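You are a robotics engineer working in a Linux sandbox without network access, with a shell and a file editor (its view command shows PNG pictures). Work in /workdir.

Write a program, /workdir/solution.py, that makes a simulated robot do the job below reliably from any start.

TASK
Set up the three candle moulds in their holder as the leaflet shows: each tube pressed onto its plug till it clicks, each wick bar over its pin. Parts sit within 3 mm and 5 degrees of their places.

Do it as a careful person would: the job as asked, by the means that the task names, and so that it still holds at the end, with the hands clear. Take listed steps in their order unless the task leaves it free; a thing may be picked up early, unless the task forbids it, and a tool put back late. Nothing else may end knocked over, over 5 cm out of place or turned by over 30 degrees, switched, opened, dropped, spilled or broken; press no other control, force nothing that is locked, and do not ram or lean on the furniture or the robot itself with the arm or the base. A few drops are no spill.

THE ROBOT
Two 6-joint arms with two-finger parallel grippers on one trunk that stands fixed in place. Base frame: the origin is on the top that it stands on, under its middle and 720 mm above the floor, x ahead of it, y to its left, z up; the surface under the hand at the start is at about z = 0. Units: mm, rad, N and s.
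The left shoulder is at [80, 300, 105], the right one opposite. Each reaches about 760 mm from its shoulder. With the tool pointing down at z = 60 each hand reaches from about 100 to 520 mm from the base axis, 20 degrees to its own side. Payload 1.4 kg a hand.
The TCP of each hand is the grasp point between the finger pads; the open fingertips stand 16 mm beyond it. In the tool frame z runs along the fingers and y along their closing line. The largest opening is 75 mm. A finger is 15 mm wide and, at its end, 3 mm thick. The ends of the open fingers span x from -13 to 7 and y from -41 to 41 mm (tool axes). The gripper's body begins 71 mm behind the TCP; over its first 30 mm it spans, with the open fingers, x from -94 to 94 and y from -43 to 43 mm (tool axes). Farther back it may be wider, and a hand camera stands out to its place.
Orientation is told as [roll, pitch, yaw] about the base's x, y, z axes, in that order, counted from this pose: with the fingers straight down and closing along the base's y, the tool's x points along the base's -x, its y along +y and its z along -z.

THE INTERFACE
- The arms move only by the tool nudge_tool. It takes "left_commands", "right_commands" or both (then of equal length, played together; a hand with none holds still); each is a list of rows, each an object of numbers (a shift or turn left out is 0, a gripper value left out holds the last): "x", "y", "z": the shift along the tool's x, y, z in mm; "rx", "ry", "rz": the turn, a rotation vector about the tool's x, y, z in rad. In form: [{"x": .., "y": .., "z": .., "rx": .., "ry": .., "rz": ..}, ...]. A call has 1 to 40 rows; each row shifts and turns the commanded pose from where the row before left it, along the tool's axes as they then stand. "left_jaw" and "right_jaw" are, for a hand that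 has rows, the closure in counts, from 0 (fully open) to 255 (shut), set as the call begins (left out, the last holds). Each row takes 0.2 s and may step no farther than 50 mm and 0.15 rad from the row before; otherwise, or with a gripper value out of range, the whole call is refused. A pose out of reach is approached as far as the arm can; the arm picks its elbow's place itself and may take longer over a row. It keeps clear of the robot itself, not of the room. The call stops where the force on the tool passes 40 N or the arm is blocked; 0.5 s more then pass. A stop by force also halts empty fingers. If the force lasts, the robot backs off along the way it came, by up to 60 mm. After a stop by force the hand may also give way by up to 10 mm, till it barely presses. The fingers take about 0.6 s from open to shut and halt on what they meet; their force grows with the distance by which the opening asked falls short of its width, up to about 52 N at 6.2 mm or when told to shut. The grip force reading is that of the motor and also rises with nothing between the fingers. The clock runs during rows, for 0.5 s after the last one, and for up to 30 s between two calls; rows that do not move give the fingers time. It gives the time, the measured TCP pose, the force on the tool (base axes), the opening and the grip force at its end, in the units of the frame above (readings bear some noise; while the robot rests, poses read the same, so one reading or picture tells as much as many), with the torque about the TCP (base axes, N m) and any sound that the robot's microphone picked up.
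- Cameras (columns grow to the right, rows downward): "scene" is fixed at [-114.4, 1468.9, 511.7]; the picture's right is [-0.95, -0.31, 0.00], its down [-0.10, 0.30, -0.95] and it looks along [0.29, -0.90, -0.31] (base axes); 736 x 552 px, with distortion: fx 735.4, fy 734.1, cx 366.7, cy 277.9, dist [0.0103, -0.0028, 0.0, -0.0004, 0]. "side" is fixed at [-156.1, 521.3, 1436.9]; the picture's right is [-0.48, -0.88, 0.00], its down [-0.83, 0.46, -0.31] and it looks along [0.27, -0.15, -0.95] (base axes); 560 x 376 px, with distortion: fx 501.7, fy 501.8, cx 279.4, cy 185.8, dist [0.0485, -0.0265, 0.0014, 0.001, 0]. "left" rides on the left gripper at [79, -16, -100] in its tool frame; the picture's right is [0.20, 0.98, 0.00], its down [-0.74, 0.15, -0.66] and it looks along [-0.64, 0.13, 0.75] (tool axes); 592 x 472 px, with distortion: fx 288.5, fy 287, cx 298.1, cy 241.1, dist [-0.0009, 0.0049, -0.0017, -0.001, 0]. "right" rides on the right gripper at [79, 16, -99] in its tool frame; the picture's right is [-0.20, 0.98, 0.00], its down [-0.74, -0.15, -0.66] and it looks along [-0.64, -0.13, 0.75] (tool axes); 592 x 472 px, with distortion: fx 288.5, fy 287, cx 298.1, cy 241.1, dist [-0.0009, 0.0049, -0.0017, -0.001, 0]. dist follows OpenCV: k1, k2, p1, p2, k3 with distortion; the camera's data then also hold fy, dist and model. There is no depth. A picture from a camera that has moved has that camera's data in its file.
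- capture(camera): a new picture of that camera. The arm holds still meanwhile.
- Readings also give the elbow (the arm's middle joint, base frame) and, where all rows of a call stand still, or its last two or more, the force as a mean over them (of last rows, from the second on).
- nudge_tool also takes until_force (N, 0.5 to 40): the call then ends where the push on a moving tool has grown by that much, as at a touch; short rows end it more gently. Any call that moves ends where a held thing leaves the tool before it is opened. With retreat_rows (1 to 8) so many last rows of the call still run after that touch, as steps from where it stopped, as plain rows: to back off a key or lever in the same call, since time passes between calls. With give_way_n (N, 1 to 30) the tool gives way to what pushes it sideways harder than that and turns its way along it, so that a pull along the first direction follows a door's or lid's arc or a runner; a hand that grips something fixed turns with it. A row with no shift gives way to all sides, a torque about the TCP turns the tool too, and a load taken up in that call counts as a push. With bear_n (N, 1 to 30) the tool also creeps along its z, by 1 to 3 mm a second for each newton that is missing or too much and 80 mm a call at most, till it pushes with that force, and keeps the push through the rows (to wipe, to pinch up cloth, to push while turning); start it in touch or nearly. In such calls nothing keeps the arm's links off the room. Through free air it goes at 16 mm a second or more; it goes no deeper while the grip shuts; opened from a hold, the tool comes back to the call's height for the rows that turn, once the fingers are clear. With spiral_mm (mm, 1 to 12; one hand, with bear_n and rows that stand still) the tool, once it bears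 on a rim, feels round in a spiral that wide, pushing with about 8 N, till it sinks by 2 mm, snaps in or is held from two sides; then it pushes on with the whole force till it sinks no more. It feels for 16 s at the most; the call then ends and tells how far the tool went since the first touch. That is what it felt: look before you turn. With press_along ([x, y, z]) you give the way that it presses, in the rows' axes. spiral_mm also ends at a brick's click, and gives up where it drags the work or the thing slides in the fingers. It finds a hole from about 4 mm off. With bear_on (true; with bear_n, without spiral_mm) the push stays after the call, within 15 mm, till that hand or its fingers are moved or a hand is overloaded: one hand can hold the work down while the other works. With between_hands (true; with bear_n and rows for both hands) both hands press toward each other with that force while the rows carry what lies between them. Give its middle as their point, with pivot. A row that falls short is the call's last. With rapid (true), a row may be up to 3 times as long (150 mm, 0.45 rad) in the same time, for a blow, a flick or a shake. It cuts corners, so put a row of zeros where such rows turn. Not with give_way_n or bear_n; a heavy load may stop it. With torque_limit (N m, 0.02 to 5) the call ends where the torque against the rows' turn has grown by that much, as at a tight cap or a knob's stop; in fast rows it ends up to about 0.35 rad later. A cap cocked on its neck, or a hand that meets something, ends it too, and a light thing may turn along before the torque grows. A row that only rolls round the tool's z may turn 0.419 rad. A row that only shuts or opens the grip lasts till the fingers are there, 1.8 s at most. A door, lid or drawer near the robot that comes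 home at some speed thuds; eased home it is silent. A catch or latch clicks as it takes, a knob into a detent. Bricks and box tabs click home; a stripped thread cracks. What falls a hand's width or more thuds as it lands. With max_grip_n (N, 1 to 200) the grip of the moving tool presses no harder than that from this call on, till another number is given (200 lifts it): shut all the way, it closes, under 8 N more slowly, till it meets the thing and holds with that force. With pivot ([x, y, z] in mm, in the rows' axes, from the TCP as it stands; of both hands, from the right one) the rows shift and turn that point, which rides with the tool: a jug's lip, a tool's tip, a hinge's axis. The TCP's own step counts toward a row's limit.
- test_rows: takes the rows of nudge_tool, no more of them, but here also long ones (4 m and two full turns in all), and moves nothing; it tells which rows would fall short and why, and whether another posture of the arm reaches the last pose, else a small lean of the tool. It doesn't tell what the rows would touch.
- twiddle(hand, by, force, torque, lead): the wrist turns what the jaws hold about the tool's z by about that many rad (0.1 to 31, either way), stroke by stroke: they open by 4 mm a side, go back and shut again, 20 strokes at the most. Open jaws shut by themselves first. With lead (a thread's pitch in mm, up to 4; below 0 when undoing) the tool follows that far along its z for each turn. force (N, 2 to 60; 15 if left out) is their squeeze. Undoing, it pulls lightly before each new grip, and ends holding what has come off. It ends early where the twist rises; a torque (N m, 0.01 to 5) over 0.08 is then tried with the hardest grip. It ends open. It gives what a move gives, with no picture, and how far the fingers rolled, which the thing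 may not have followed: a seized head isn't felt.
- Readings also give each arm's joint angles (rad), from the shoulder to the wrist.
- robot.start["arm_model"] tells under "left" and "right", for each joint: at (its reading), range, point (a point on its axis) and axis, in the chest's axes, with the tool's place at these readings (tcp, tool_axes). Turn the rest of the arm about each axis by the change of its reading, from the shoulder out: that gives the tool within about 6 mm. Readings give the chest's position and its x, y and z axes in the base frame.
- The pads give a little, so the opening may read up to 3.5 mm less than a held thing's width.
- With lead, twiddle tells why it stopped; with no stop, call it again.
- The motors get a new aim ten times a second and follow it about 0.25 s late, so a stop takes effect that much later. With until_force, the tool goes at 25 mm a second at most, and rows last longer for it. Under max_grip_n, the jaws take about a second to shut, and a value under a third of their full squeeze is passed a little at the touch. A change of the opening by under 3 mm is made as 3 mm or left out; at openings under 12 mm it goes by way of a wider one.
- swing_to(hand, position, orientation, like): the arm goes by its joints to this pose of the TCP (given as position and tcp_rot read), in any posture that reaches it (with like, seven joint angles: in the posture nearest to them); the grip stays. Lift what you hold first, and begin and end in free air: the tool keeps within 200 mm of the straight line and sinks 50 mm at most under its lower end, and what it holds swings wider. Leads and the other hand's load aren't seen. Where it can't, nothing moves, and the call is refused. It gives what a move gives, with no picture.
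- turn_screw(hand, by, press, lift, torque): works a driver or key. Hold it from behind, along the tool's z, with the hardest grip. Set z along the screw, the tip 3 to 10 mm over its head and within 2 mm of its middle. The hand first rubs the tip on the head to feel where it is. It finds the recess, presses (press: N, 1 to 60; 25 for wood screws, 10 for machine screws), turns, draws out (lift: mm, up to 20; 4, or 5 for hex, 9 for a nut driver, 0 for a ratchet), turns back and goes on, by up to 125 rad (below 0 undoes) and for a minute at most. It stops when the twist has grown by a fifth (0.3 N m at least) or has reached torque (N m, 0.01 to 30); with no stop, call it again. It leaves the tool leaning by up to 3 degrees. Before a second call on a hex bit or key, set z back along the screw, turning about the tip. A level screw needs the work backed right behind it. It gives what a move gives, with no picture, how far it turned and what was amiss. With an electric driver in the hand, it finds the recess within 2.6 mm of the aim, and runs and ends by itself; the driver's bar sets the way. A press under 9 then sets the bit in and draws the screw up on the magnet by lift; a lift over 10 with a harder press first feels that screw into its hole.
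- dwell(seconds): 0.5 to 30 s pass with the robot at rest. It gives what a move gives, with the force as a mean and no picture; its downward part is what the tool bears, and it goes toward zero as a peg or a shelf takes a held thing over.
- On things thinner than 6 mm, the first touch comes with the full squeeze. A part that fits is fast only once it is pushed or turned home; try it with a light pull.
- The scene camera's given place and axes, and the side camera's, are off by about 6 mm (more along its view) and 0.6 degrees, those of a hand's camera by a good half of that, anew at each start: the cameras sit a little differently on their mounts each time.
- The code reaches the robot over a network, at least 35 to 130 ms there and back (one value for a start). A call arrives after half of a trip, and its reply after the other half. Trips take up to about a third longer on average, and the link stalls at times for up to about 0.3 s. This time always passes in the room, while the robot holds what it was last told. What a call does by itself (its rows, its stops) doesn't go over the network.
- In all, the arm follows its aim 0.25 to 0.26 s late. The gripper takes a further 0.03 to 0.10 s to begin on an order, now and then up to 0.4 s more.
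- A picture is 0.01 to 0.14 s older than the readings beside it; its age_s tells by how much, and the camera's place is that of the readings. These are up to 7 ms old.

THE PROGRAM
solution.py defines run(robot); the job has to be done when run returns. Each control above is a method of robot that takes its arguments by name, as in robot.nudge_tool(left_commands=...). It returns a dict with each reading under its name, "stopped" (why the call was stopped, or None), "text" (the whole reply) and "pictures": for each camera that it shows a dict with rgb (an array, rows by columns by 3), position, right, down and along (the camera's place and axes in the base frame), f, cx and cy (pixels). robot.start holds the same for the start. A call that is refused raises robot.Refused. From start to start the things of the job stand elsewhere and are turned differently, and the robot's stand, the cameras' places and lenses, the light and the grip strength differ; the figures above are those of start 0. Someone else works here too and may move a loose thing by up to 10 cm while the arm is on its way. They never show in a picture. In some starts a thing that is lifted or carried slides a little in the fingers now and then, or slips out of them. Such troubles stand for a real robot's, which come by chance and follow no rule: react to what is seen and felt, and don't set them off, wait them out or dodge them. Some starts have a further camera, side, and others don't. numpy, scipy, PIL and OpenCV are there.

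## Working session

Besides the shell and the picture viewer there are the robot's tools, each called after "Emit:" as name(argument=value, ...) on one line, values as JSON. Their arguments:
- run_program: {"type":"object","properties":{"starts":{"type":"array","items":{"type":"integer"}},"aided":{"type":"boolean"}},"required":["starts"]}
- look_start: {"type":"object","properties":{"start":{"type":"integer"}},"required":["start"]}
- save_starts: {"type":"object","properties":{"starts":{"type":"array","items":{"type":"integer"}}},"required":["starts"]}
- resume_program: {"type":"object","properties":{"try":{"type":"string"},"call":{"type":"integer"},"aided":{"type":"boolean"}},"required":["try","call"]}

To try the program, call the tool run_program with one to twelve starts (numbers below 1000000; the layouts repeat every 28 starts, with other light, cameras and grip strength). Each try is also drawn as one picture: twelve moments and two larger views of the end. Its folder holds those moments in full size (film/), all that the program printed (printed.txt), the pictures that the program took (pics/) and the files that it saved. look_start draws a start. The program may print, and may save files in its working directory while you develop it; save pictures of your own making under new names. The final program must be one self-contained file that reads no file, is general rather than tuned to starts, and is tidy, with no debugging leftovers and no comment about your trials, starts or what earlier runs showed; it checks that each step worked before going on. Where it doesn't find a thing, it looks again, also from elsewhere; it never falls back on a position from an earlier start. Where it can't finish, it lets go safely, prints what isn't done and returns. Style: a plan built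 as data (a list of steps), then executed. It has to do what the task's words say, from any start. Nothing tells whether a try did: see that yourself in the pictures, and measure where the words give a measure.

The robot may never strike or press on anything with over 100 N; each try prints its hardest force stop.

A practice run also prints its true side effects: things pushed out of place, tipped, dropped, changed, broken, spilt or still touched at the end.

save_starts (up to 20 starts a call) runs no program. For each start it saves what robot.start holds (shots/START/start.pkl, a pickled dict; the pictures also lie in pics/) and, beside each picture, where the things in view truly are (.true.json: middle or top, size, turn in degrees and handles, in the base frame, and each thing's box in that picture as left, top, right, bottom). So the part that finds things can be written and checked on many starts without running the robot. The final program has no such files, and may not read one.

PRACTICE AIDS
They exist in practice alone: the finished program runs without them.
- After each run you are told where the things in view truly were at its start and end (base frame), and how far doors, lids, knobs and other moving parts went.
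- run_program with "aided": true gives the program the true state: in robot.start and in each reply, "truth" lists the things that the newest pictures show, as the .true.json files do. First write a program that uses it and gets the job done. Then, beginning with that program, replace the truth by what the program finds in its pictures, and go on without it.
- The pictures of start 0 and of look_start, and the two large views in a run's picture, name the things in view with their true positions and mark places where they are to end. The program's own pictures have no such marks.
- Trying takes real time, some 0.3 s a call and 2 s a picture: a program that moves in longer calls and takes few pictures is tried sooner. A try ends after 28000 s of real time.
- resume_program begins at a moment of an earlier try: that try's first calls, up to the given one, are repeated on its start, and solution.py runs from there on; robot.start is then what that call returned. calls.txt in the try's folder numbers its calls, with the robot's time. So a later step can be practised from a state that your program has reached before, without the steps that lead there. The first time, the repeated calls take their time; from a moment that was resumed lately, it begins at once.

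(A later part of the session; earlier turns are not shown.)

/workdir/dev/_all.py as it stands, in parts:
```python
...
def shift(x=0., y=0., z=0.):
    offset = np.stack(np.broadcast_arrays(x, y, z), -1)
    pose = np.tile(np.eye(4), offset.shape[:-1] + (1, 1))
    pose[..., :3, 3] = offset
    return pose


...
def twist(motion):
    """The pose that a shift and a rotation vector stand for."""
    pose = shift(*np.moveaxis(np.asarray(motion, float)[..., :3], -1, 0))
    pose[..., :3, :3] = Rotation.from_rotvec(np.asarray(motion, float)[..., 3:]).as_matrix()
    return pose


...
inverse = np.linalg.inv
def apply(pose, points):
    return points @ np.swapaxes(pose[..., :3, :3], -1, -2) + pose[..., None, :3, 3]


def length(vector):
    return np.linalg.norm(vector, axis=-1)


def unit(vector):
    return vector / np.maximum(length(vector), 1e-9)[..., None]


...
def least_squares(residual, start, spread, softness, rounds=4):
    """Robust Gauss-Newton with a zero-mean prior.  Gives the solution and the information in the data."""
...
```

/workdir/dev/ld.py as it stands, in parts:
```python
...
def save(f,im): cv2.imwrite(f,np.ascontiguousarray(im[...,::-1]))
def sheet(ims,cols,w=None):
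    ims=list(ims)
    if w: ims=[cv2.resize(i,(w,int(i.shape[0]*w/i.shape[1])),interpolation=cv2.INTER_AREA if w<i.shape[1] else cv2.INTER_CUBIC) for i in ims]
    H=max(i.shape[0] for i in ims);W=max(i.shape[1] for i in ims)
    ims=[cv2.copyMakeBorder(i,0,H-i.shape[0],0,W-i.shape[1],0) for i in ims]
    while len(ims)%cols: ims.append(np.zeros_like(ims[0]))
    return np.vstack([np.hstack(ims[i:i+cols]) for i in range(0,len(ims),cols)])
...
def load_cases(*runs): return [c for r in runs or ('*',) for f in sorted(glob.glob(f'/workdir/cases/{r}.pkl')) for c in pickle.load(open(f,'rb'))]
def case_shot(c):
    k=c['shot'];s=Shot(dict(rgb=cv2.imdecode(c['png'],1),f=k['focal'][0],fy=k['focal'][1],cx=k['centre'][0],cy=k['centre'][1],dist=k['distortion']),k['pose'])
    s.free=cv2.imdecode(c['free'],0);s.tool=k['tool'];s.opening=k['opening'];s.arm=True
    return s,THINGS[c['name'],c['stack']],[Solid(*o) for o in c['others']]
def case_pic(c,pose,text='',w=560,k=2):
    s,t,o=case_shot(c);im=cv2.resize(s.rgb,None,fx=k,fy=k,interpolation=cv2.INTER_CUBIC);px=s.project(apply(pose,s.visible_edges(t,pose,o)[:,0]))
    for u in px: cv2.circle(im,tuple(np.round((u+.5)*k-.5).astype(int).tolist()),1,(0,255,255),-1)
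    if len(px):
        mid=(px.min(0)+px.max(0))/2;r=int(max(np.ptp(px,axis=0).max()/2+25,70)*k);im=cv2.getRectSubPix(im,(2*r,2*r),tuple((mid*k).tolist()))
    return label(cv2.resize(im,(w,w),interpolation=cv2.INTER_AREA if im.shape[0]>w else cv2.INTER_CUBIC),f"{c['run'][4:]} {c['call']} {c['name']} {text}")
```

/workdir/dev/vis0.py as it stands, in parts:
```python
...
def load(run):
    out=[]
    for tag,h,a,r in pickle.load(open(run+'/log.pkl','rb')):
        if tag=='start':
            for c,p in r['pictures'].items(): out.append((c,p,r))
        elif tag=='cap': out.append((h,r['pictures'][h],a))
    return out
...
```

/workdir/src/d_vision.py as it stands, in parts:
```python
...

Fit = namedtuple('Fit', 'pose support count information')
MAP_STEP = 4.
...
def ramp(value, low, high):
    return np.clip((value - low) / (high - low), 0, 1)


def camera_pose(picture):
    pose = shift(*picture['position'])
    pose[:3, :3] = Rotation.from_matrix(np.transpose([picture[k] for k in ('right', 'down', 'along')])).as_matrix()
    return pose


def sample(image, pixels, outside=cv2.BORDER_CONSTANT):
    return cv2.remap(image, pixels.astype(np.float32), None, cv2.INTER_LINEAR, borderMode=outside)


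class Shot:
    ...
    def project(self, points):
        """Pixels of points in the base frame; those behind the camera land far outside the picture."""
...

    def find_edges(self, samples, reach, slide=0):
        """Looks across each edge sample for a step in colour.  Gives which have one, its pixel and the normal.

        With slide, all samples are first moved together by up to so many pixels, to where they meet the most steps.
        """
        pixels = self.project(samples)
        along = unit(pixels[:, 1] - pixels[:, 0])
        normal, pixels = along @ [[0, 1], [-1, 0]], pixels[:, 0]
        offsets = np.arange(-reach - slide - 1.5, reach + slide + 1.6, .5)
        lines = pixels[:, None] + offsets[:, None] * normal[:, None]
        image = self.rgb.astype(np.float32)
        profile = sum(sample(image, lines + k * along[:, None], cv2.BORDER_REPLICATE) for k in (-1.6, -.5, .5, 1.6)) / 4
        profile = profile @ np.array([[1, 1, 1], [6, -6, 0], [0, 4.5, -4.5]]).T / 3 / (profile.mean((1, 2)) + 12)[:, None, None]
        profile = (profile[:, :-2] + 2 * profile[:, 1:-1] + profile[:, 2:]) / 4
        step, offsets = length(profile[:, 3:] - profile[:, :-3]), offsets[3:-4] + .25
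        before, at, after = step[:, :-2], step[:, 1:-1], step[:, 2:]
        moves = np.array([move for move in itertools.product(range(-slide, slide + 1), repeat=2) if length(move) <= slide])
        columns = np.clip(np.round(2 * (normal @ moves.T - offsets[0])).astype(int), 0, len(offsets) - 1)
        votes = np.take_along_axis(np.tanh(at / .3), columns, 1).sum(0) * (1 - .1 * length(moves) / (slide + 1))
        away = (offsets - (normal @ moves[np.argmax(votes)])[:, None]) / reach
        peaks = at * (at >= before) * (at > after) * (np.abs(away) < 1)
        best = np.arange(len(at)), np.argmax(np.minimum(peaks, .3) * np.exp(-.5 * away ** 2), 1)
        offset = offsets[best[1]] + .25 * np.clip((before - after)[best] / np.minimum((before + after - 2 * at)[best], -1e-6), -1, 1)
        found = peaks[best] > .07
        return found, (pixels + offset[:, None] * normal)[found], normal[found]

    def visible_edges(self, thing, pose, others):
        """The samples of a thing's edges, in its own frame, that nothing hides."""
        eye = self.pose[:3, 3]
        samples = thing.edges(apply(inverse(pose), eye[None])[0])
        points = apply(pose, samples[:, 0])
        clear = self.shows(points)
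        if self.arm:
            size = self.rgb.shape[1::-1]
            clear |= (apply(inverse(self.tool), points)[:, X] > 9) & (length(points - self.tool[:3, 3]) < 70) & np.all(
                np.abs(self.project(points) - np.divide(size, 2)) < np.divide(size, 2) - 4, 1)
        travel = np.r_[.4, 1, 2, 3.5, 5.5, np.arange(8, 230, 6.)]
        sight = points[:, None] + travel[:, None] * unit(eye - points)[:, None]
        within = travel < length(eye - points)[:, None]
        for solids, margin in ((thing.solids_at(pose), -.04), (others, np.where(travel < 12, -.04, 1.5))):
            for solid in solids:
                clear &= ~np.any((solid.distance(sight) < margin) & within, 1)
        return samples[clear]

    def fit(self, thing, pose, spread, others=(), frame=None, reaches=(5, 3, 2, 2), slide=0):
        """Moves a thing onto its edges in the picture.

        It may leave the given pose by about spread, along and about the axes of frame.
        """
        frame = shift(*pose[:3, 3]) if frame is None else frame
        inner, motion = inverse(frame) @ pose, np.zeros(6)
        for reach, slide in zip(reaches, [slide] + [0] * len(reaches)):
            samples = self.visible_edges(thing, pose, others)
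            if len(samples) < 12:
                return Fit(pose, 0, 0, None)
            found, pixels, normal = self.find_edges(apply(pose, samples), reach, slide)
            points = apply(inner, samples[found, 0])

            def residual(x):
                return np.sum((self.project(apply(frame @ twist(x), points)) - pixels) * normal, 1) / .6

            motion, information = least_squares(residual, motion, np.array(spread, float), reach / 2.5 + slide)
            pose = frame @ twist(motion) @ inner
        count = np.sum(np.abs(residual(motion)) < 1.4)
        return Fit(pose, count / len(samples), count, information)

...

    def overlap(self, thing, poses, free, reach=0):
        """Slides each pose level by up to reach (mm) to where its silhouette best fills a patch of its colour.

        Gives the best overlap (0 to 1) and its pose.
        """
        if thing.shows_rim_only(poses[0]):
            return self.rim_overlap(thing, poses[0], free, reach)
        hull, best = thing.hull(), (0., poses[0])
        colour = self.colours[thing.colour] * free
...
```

View /workdir/pics/a.png

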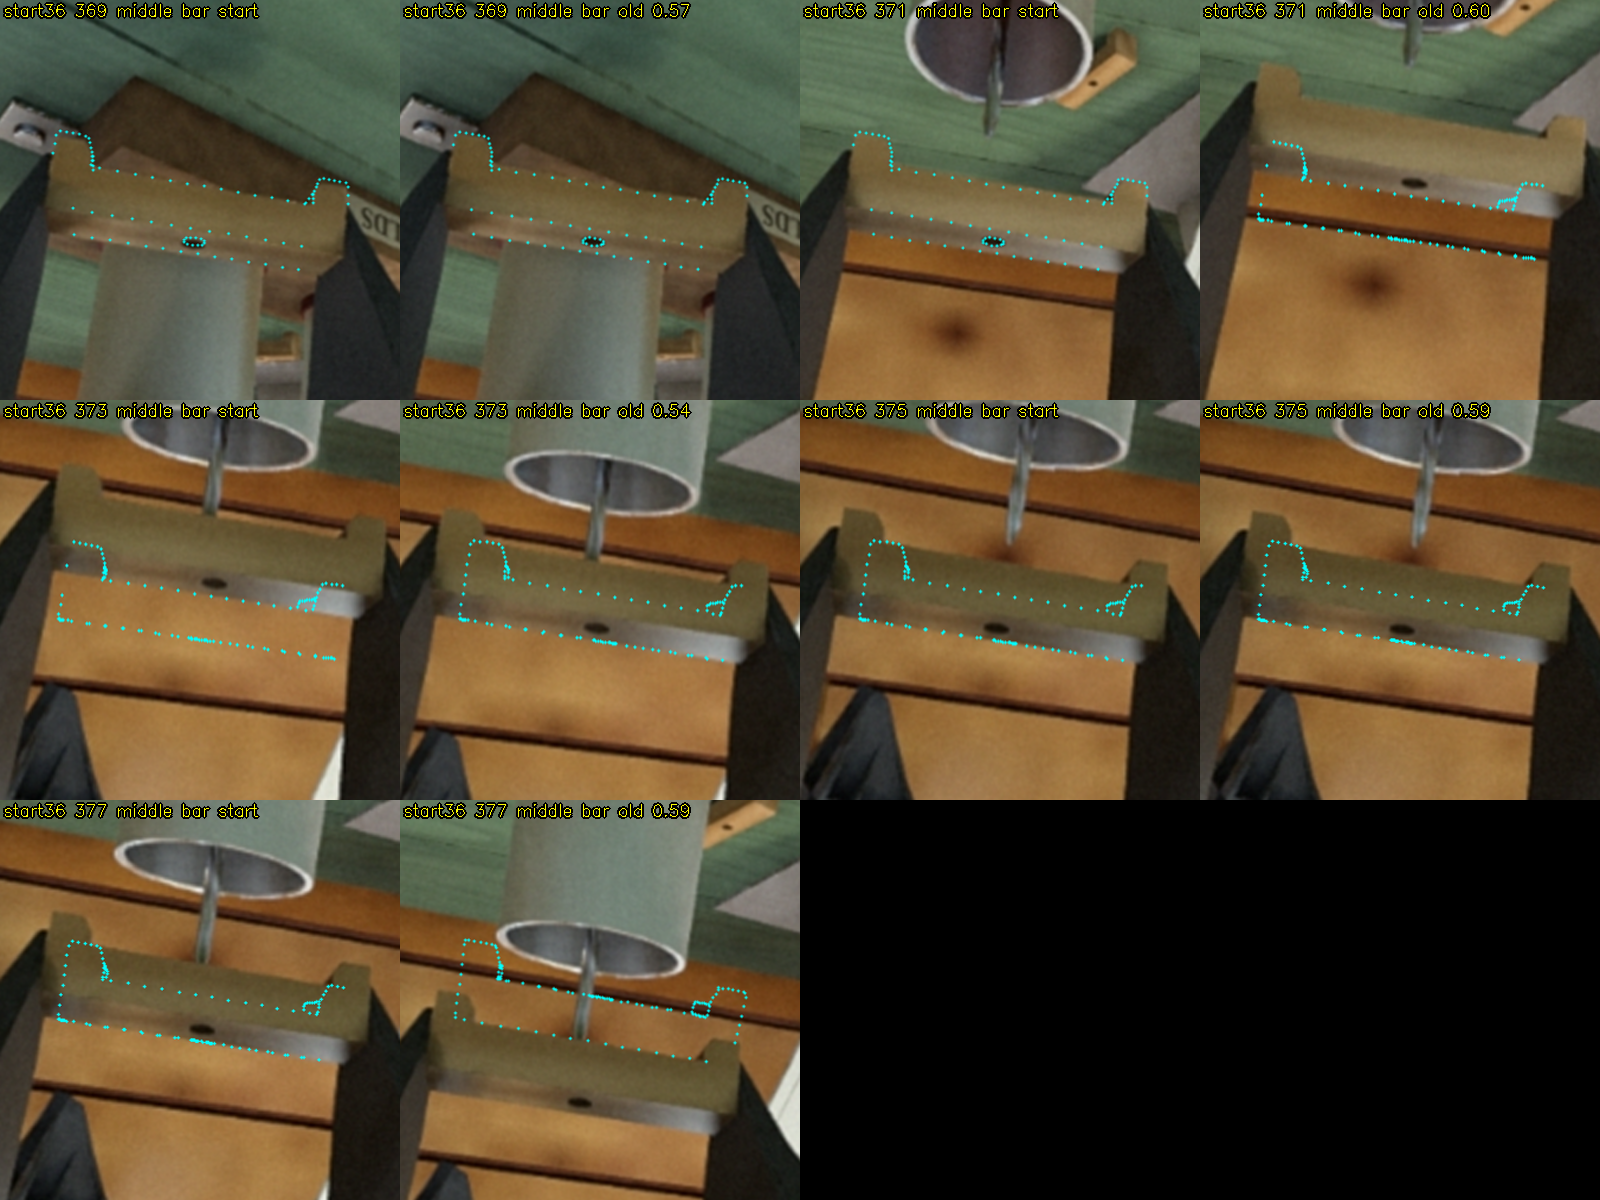

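```bash
cd /workdir; python3 - <<'E'
p='src/d_vision.py';s=open(p).read()
a=s.index("    def find_edges(self");b=s.index("    def visible_edges(self")
s=s[:a]+'''    def lay_out(self, samples):
        """For edge samples: their pixels, their directions, and weights that let each stretch of a line count once."""
        pixels = self.project(samples)
        along, pixels = unit(pixels[:, 1] - pixels[:, 0]), pixels[:, 0]
        ahead, aside = (np.sum((pixels[:, None] - pixels) * way, -1) for way in (along, along @ ACROSS))
        return pixels, along, 1 / np.sum(np.exp(-(aside / 1.5) ** 2 - (ahead / 22) ** 2) * (along @ along.T) ** 8, 0)

    def find_edges(self, samples, reach):
        """Looks across each edge sample for a step in colour.  Gives which have one, its pixel and the normal."""
        pixels = self.project(samples)
        along = unit(pixels[:, 1] - pixels[:, 0])
        normal, pixels = along @ ACROSS, pixels[:, 0]
        offsets = np.arange(-reach - 1.5, reach + 1.6, .5)
        lines = pixels[:, None] + offsets[:, None] * normal[:, None]
        image = self.rgb.astype(np.float32)
        profile = sum(sample(image, lines + k * along[:, None], cv2.BORDER_REPLICATE) for k in (-1.6, -.5, .5, 1.6)) / 4
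        profile = profile @ CONTRASTS / (profile.mean((1, 2)) + 12)[:, None, None]
        profile = (profile[:, :-2] + 2 * profile[:, 1:-1] + profile[:, 2:]) / 4
        step, offsets = length(profile[:, 3:] - profile[:, :-3]), offsets[3:-4] + .25
        before, at, after = step[:, :-2], step[:, 1:-1], step[:, 2:]
        peaks = at * (at >= before) * (at > after)
        best = np.arange(len(at)), np.argmax(np.minimum(peaks, .3) * np.exp(-.5 * (offsets / reach) ** 2), 1)
        offset = offsets[best[1]] + .25 * np.clip((before - after)[best] / np.minimum((before + after - 2 * at)[best], -1e-6), -1, 1)
        found = peaks[best] > .07
        return found, (pixels + offset[:, None] * normal)[found], normal[found]

    def edge_maps(self):
        """For each of eight directions, the thin lines where the colour steps across it."""
        image = np.log(cv2.GaussianBlur(self.rgb.astype(np.float32), (0, 0), .9) + 16) @ CONTRASTS.astype(np.float32)
        x, y = (cv2.Sobel(image, -1, *order, scale=1 / 8) for order in ((1, 0), (0, 1)))
        cosine, sine = np.sum(x * x - y * y, 2), np.sum(2 * x * y, 2)
        angle, step = np.arctan2(sine, cosine) / 2, np.hypot(sine, cosine) ** .5
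        pixels, normal = np.indices(step.shape)[::-1].transpose(1, 2, 0), np.dstack([np.cos(angle), np.sin(angle)])
        lines = ramp(step, .025, .08) * (step >= sample(step, pixels + normal)) * (step >= sample(step, pixels - normal))
        return [lines * ramp(np.abs(np.cos(angle - k * np.pi / 8)), .45, .2) for k in range(8)]

'''+s[b:]
a=s.index("    def fit(self, thing");b=s.index("    def overlap(self")
s=s[:a]+'''    def fit(self, thing, pose, spread, others=(), frame=None, reaches=(5, 3, 2, 2), motion=np.zeros(6)):
        """Moves a thing onto its edges in the picture, beginning with this motion.

        It is likely to leave the given pose by about spread, along and about the axes of frame.
        """
        frame = shift(*pose[:3, 3]) if frame is None else frame
        inner = inverse(frame) @ pose
        for reach in reaches:
            samples = self.visible_edges(thing, frame @ twist(motion) @ inner, others)
            if len(samples) < 12:
                return Fit(pose, 0, 0, -np.inf, None)
            found, pixels, normal = self.find_edges(apply(frame @ twist(motion) @ inner, samples), reach)
            points = apply(inner, samples[found, 0])

            def residual(x):
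                return np.sum((self.project(apply(frame @ twist(x), points)) - pixels) * normal, 1) / .6

            motion, information = least_squares(residual, motion, spread * max(1, length(motion / spread) / 2.5), reach / 2.5)
        pose, hits = frame @ twist(motion) @ inner, np.abs(residual(motion)) < 1.5
        weights = self.lay_out(apply(pose, samples))[2]
        support = weights[found][hits].sum() / weights.sum()
        return Fit(pose, support, hits.sum(), weights.sum() * (support - .4) - surprise(motion / spread), information)

    def guesses(self, thing, pose, spread, others, frame):
        """A few motions that bring a thing near edges in the picture: a swarm of them is bred on ever sharper maps."""
        samples, random = apply(pose, self.visible_edges(thing, pose, others)), np.random.default_rng(0)
        _, along, weights = self.lay_out(samples)
        chosen = np.searchsorted(np.cumsum(weights), (np.arange(100) + .5) / 100 * weights.sum())
        points, along = apply(inverse(frame), samples[chosen, 0]), along[chosen]
        directions = np.round(np.arctan2(along[:, 1], along[:, 0]) * 8 / np.pi).astype(int) % 8
        ends = self.project(apply(frame @ twist(np.vstack([np.diag(spread), np.zeros(6)])), points))
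        slope = np.sum((ends[:6] - ends[6]) * (along @ ACROSS), -1) / 10
        swarm, maps = random.normal(size=(2400, 6)) * np.linspace(.5, 4, 2400)[:, None], self.edge_maps()
        for blur in (5, 3, 2, 1.2, 1.2):
            pixels = self.project(apply(frame @ twist(swarm * spread), points))
            merit = -surprise(swarm)
            for k in set(directions):
                nearness = np.minimum(2.5 * blur * cv2.GaussianBlur(maps[k], (0, 0), blur), 1)
                merit += sample(nearness, pixels[:, directions == k]).sum(1) * weights.sum() / 100
            swarm, best = swarm[np.argsort(-merit)], []
            while len(best) < 30 and len(swarm):
                best.append(swarm[0])
                swarm = swarm[length((swarm - swarm[0]) @ slope) > blur]
            steps = np.linalg.cholesky(inverse(slope @ slope.T * 3 / blur ** 2 + np.eye(6)))
            swarm = np.vstack([best, np.repeat(best, 40, 0) + random.normal(size=(40 * len(best), 6)) @ steps.T])
        return best[:4] * spread

    def best_fit(self, thing, pose, spread, others, frame):
        """Fits from the given pose and, unless that fit is beyond doubt, from wherever else the thing may be."""
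        fits = [self.fit(thing, pose, spread, others, frame)]
        if 0 < fits[0].support < SURE or not fits[0].support and fits[0].information is not None:
            fits += [self.fit(thing, pose, spread, others, frame, (2, 2, 2), motion)
                     for motion in self.guesses(thing, pose, spread, others, frame)]
        return max(fits, key=lambda fit: fit.merit)

'''+s[b:]
s=s.replace("Fit = namedtuple('Fit', 'pose support count information')","""Fit = namedtuple('Fit', 'pose support count merit information')
ACROSS = np.array([[0, 1], [-1, 0]])
CONTRASTS = np.array([[1, 1, 1], [6, -6, 0], [0, 4.5, -4.5]]).T / 3  # brightness and two differences of colour
SURE = .85""")
s=s.replace('''def camera_pose(picture):''','''def surprise(deviations):
    """What it costs a fit to lie so many standard deviations off; even far ones do occur."""
    return 1.6 * np.log1p(np.sum(deviations ** 2, -1) / 6)


def camera_pose(picture):''')
open(p,'w').write(s)
E
cat > dev/f2.py <<'E'
from ld import *
from multiprocessing import Pool
def one(c):
    s,t,o=case_shot(c);t0=time.process_time()
    f=s.best_fit(t,c['pose'],c['spread'],o,c['frame']);dt=time.process_time()-t0
    l=s.fit(t,c['pose'],c['spread'],o,c['frame'])
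    g=s.fit(t,c['old'][0],c['spread'],o,c['frame'],(2,2))
    sm=s.visible_edges(t,f.pose,o)
    d=lambda a,b: length(apply(a,sm[:,0])-apply(b,sm[:,0])).mean() if len(sm) else -1
    return dict(f=f,l=l,g=g,dt=dt,dold=d(f.pose,c['old'][0]),dstart=d(f.pose,c['pose']),dloc=d(f.pose,l.pose))
if __name__=='__main__':
    cs=load_cases(*sys.argv[1:])
    with Pool(2) as p: rs=p.map(one,cs,8)
    pickle.dump(rs,open('/tmp/f2.pkl','wb'))
    print(len(cs),'time',sum(r['dt'] for r in rs))
    for i,(c,r) in enumerate(zip(cs,rs)):
        if r['dold']>1.5 or r['f'].support<.58: print(i,c['run'][4:],c['call'],c['name'],'H' if c['held'] else 'S' if c['stack'] else '-','new %.2f m %.1f  loc %.2f m %.1f  old %.2f (%.2f m %.1f) dold %.1f dstart %.1f'%(r['f'].support,r['f'].merit,r['l'].support,r['l'].merit,c['old'][1],r['g'].support,r['g'].merit,r['dold'],r['dstart']))
    import collections
    g=collections.defaultdict(list)
    for c,r in zip(cs,rs): g[c['name'].split()[-1],c['held'],c['stack']].append(r['f'].support)
    for k,v in sorted(g.items()): print(k,len(v),np.percentile(v,[0,5,25,50,75,100]))
E
time OMP_NUM_THREADS=1 python3 dev/f2.py
```

```text
461 time 69.51917895599998
80 start10 444 stout tube - new 0.96 m 11.4  loc 0.16 m -7.9  old 0.56 (0.58 m 5.4) dold 15.8 dstart 16.8
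91 start3 102 middle plug H new 0.74 m 5.3  loc 0.76 m 4.8  old 0.79 (0.76 m 4.8) dold 4.1 dstart 1.3
92 start3 104 middle plug H new 0.97 m 6.2  loc 0.65 m 3.5  old 0.90 (0.87 m 5.4) dold 3.6 dstart 4.9
124 start3 228 middle tube H new 0.69 m 11.1  loc 0.64 m 9.4  old 0.66 (0.65 m 9.8) dold 2.8 dstart 2.5
129 start3 261 middle tube - new 0.89 m 15.2  loc 0.89 m 15.2  old 0.86 (0.91 m 16.4) dold 1.9 dstart 2.6
172 start3 464 slim tube - new 0.96 m 10.1  loc 0.73 m 7.4  old 0.68 (0.73 m 7.8) dold 12.8 dstart 13.6
173 start3 469 slim tube - new 0.96 m 7.6  loc 0.43 m -0.7  old 0.69 (0.69 m 7.3) dold 12.4 dstart 12.8
177 start3 535 slim tube - new 0.97 m 10.7  loc 0.18 m -4.8  old 0.41 (0.44 m 0.8) dold 20.0 dstart 16.7
195 start36 129 slim plug - new 0.94 m 8.3  loc 0.79 m 5.9  old 0.82 (0.74 m 5.2) dold 2.1 dstart 2.7
196 start36 134 slim plug H new 0.93 m 5.5  loc 0.81 m 4.1  old 0.83 (0.84 m 4.8) dold 4.3 dstart 1.8
231 start36 277 middle plug S new 0.84 m 13.1  loc 0.82 m 12.6  old 0.79 (0.76 m 11.2) dold 1.7 dstart 1.6
244 start36 331 slim tube - new 0.94 m 14.4  loc 0.94 m 14.4  old 0.89 (0.99 m 17.3) dold 1.8 dstart 2.1
256 start36 371 middle bar H new 0.82 m 9.9  loc 0.82 m 9.9  old 0.60 (0.42 m 0.1) dold 27.2 dstart 0.2
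257 start36 373 middle bar H new 0.25 m -2.6  loc 0.22 m -3.7  old 0.54 (0.25 m -2.7) dold 12.7 dstart 2.2
258 start36 375 middle bar H new 0.41 m -0.6  loc 0.26 m -2.7  old 0.59 (0.26 m -2.5) dold 6.2 dstart 5.8
259 start36 377 middle bar H new 0.50 m -0.1  loc 0.28 m -2.1  old 0.59 (0.48 m 1.4) dold 13.2 dstart 10.5
262 start36 385 middle bar - new 0.48 m 0.7  loc 0.44 m -0.5  old 0.67 (0.43 m 0.5) dold 3.0 dstart 4.3
263 start36 387 middle tube S new 0.42 m 0.1  loc 0.23 m -4.6  old 0.47 (0.45 m 1.0) dold 2.5 dstart 3.3
265 start36 389 middle bar - new 0.91 m 10.6  loc 0.27 m -3.8  old 0.49 (0.44 m 0.9) dold 13.7 dstart 17.0
267 start36 391 middle bar - new 0.99 m 11.8  loc 0.44 m -3.3  old 0.64 (0.79 m 9.7) dold 10.9 dstart 17.2
268 start36 395 middle bar - new 0.95 m 10.3  loc 0.20 m -4.7  old 0.41 (0.41 m 0.3) dold 7.3 dstart 12.6
321 start6 270 slim tube - new 0.63 m 8.3  loc 0.29 m -5.6  old 0.41 (0.42 m 0.7) dold 1.8 dstart 4.5
323 start6 308 slim tube - new 0.60 m 7.9  loc 0.42 m 0.5  old 0.43 (0.41 m 0.5) dold 4.0 dstart 3.5
402 start7 199 middle tube - new 0.32 m -4.1  loc 0.03 m -8.0  old 0.10 (0.17 m -5.0) dold 18.6 dstart 15.6
408 start7 222 middle plug S new 0.84 m 9.7  loc 0.64 m 3.0  old 0.84 (0.79 m 9.3) dold 2.7 dstart 4.8
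('bar', False, False) 33 [0.48 0.82 0.87 0.89 0.93 0.99]
('bar', True, False) 26 [0.25 0.43 0.83 0.85 0.87 0.97]
('holder', False, True) 31 [0.86 0.88 0.94 0.95 0.97 1.  ]
('plug', False, False) 50 [0.72 0.8  0.84 0.86 0.9  0.96]
('plug', False, True) 35 [0.73 0.74 0.8  0.83 0.86 1.  ]
('plug', True, False) 51 [0.7  0.74 0.78 0.81 0.85 1.  ]
('tube', False, False) 89 [0.32 0.65 0.84 0.9  0.95 1.  ]
('tube', False, True) 25 [0.42 0.69 0.8  0.87 0.91 0.93]
('tube', True, False) 121 [0.66 0.72 0.88 0.96 1.   1.  ]
real	0m57.151s
user	1m50.213s
sys	0m2.504s
```

```bash
cd /workdir; cat > dev/f3.py <<'E'
from ld import *
cs=load_cases();rs=pickle.load(open('/tmp/f2.pkl','rb'));ims=[]
for i in map(int,sys.argv[1:]): ims.append(case_pic(cs[i],rs[i]['f'].pose,'#%d %.2f'%(i,rs[i]['f'].support),400))
save('pics/a.png',sheet(ims,4))
E
OMP_NUM_THREADS=1 python3 dev/f3.py 80 91 124 172 177 257 259 265 267 321 323 402
```

```text
(no output)
```

View /workdir/pics/a.png

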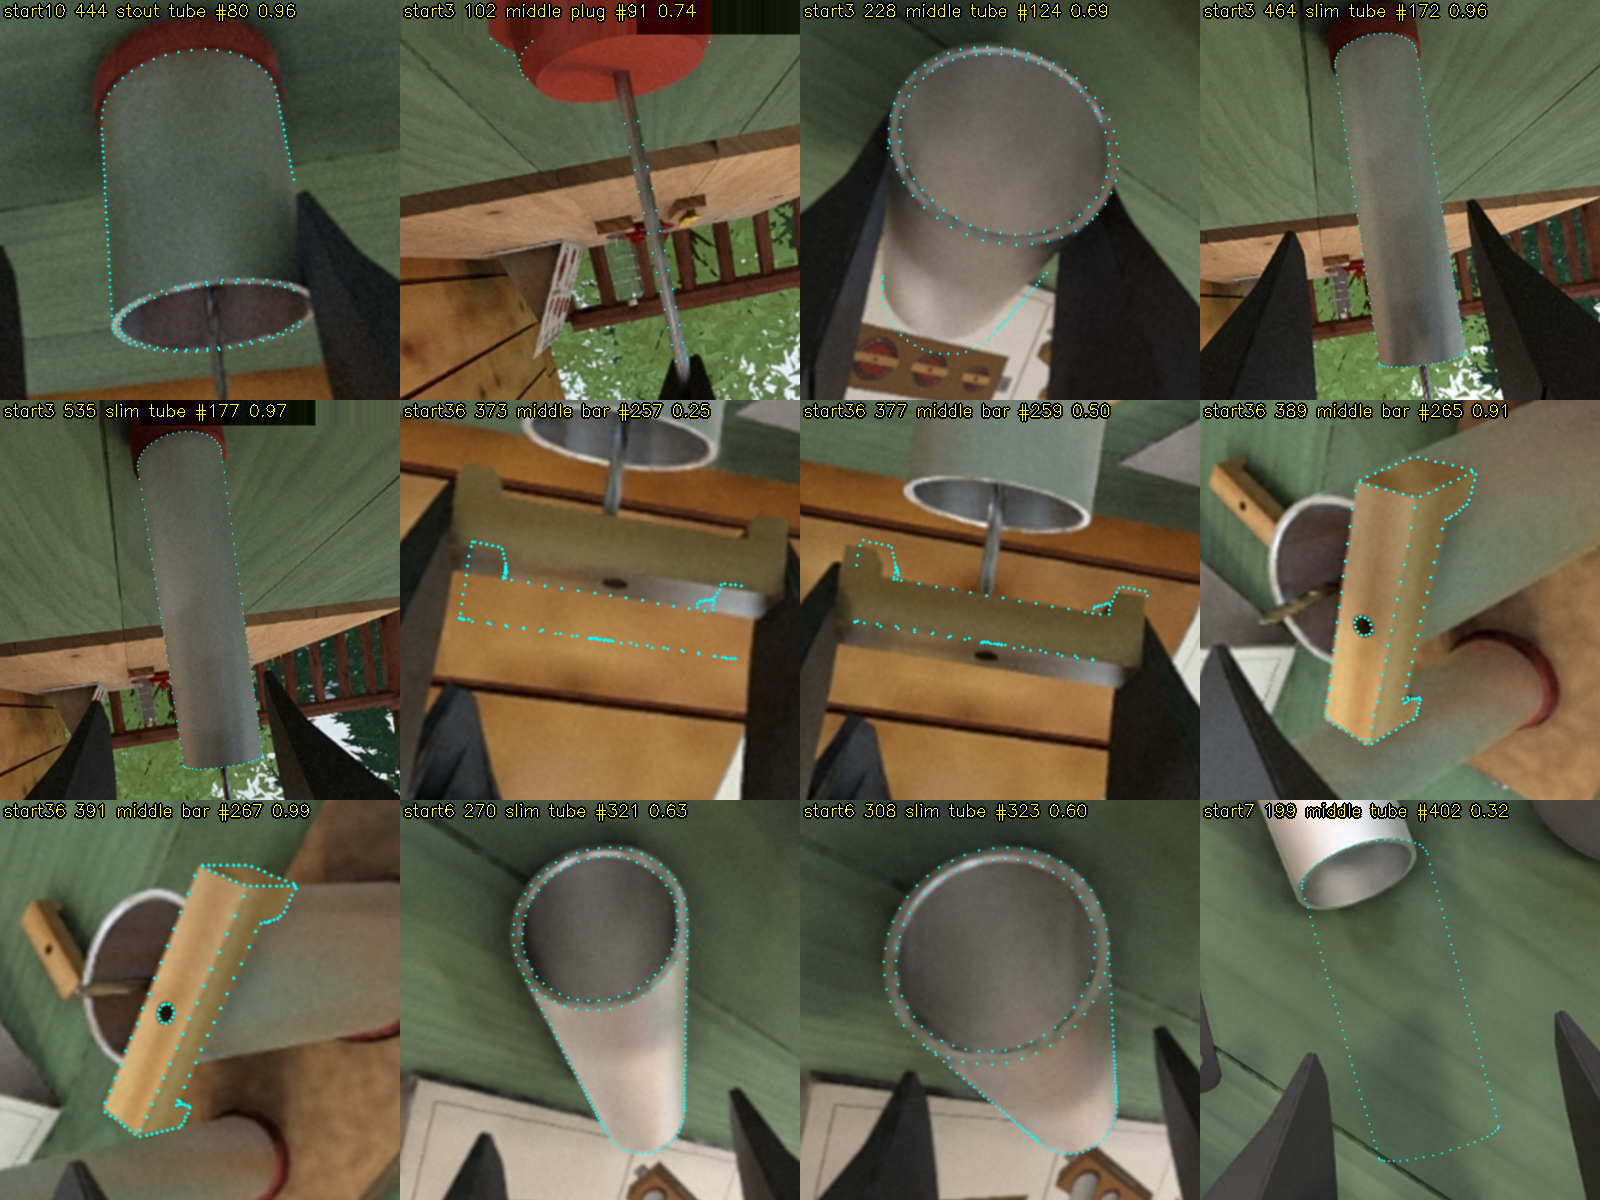

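```bash
cd /workdir; ls runs/016_start7; head -c 1500 runs/016_start7/calls.txt; grep -n "press\|stopped\|Trouble" runs/016_start3/printed.txt | head -60
```

```text
calls.txt
film
film.png
log.pkl
pics
printed.txt
solution.py
1 0.1 s capture
2 2.4 s nudge_tool
3 4.7 s nudge_tool
4 5.0 s capture
5 7.1 s nudge_tool
6 9.3 s nudge_tool
7 9.4 s capture
8 9.6 s capture
9 13.3 s nudge_tool
10 13.4 s capture
11 16.1 s nudge_tool
12 16.2 s capture
13 18.7 s nudge_tool
14 18.8 s capture
15 20.1 s nudge_tool
16 24.8 s nudge_tool
17 24.9 s capture
18 27.4 s nudge_tool
19 27.5 s capture
20 30.0 s nudge_tool
21 30.1 s capture
22 31.8 s nudge_tool
23 40.3 s nudge_tool
24 42.7 s nudge_tool
25 51.2 s nudge_tool
26 51.3 s capture
27 61.2 s nudge_tool
28 61.4 s capture
29 64.6 s nudge_tool
30 64.7 s capture
31 68.5 s nudge_tool
32 68.7 s capture
33 77.5 s nudge_tool
34 77.7 s capture
35 84.3 s nudge_tool
36 84.4 s capture
37 90.8 s nudge_tool
38 94.6 s nudge_tool
39 94.8 s capture
40 97.8 s nudge_tool
41 97.9 s capture
42 103.0 s nudge_tool
43 103.1 s capture
44 110.1 s nudge_tool
45 110.2 s capture
46 120.6 s nudge_tool
47 120.7 s capture
48 125.5 s nudge_tool
49 130.6 s nudge_tool
50 130.7 s capture
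51 137.5 s nudge_tool
52 137.7 s capture
53 146.7 s nudge_tool
54 151.7 s nudge_tool
55 151.9 s capture
56 170.4 s nudge_tool
57 170.6 s capture
58 172.5 s nudge_tool
59 174.3 s nudge_tool
60 174.4 s capture
61 176.2 s nudge_tool
62 177.4 s nudge_tool
63 178.6 s nudge_tool
64 178.8 s capture
65 180.5 s nudge_tool
66 181.7 s nudge_tool
67 183.6 s nudge_tool
68 185.2 s nudge_tool
69 185.3 s capture
70 195.1 s nudge_tool
71 196.7 s nudge_tool
72 196.8 s capture
73 198.6 s nudge_tool
74 198.7 s capture
75 201.0 s nudge_too72:206    press 4 [-2.56  0.15  0.67  0.16  0.09 -0.02] [-0.4  1.   5.3] 
73:207    press 8 [-2.08  0.83 -0.03  0.07  0.15  0.05] [ 0.8 -2.6  9. ] 
74:208    press 12 [-2.7   1.05 -1.03  0.12  0.24  0.05] [ 0.5 -1.8 12.8] 
75:209    press 16 [-3.31  1.3  -1.72  0.27  0.29 -0.02] [ 0.   0.1 15.8] 
76:210    press 20 [-2.97  1.88 -3.01  0.5   0.49  0.08] [ 0.5 -1.4 19.5] snap
77:211    press 24 [-5.33  3.15 -5.27  0.99  0.8  -0.15] [ 0.3  0.4 21.5] snap
87:   [call 229 stopped: clock: 475.5
97:230 Trouble in the step "press the middle tube onto its plug": the middle tube has slipped out of the fingers
117:280    press 4 [-0.15 -0.13 -0.25 -0.25  0.77 -0.07] [0.1 0.4 4. ] 
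118:281    press 8 [-0.56 -0.71 -0.78 -0.5   0.82 -0.03] [-1.3 -0.8  6.2] 
119:282    press 12 [-0.98 -1.08 -1.84 -0.74  0.94 -0.02] [ 0.5  0.5 11.1] 
120:283    press 16 [-1.92 -2.3  -2.84 -1.11  1.19 -0.1 ] [-1.  -0.8 14.8] 
121:284    press 20 [-2.78 -3.58 -4.44 -1.33  1.53  0.02] [-1.4 -0.1 17.8] snap
122:285    press 24 [-4.68 -5.11 -9.96 -2.05  2.08 -0.04] [-0.1  1.  21.4] snap
138:313    press 4 [ 0.53 -1.39  2.59 -0.25  0.14 -0.08] [2.  1.7 4.5] 
139:314    press 8 [-0.23 -1.61  1.23 -0.53  0.31 -0.08] [1.7 1.2 8.9] 
140:315    press 12 [-0.83 -3.3  -0.97 -0.89  0.7  -0.1 ] [-0.4  0.2 11.5] 
141:   [call 315 stopped: clock: 629.7
151:316 Trouble in the step "press the slim tube onto its plug": the right arm was stopped: stopped in row 4 (right hand): the arm was blocked; the commanded pose is now the measured one
165:355    press 4 [-1.23 -0.61  1.21 -0.3   0.22  0.01] [-0.2  0.2  4. ] 
166:356    press 8 [-1.21 -2.    0.07 -0.56  0.3   0.  ] [ 0.4 -0.1  9.8] 
167:357    press 12 [-2.4  -3.99 -1.69 -0.76  0.5  -0.12] [-2.5 -0.7 11.3] 
168:   [call 357 stopped: clock: 699.8
178:358 Trouble in the step "press the slim tube onto its plug": the right arm was stopped: stopped in row 4 (right hand): the arm was blocked; the commanded pose is now the measured one
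196:401    press 4 [-1.93 -0.88 -0.22 -0.25  0.3  -0.1 ] [-3.2 -1.5  3.3] 
197:402    press 8 [-2.23 -1.86 -0.86 -0.52  0.41 -0.04] [-0.4  0.4  8.4] 
198:403    press 12 [-3.56 -3.13 -2.84 -0.75  0.73 -0.2 ] [-0.1  0.7 12.3] 
199:   [call 403 stopped: clock: 777.9
209:404 Trouble in the step "press the slim tube onto its plug": the right arm was stopped: stopped in row 4 (right hand): the arm was blocked; the commanded pose is now the measured one
223:443    press 4 [-0.37 -1.75  0.74 -0.44  0.08 -0.12] [4.2 2.6 6.9] 
224:444    press 8 [-1.57 -0.96 -0.08 -0.65  0.04  0.12] [ 4.8  1.5 10.2] 
225:445    press 12 [-2.16 -4.08 -1.9  -0.91  0.43 -0.04] [ 0.5  0.5 13.1] 
226:446    press 16 [-3.15 -5.26 -4.33 -1.13  0.53 -0.07] [ 1.6  2.  17. ] snap
227:   [call 446 stopped: clock: 851.4
237:447 Trouble in the step "press the slim tube onto its plug": the right arm was stopped: stopped in row 4 (right hand): the arm was blocked; the commanded pose is now the measured one
246:477 Trouble in the step "press the slim tube onto its plug": the slim tube cannot be put down as it is held
264:523 Trouble in the step "press the slim tube onto its plug": not found: slim tube
272:539 Trouble in the step "press the slim tube onto its plug": the slim tube is not seen where it should be
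287:568 Trouble in the step "press the slim tube onto its plug": not found: slim tube
288:Not done: press the slim tube onto its plug; lay the long bar over its pin; lay the middle bar over its pin; lay the short bar over its pin; check the stout mould; check the middle mould; check the slim mould
```

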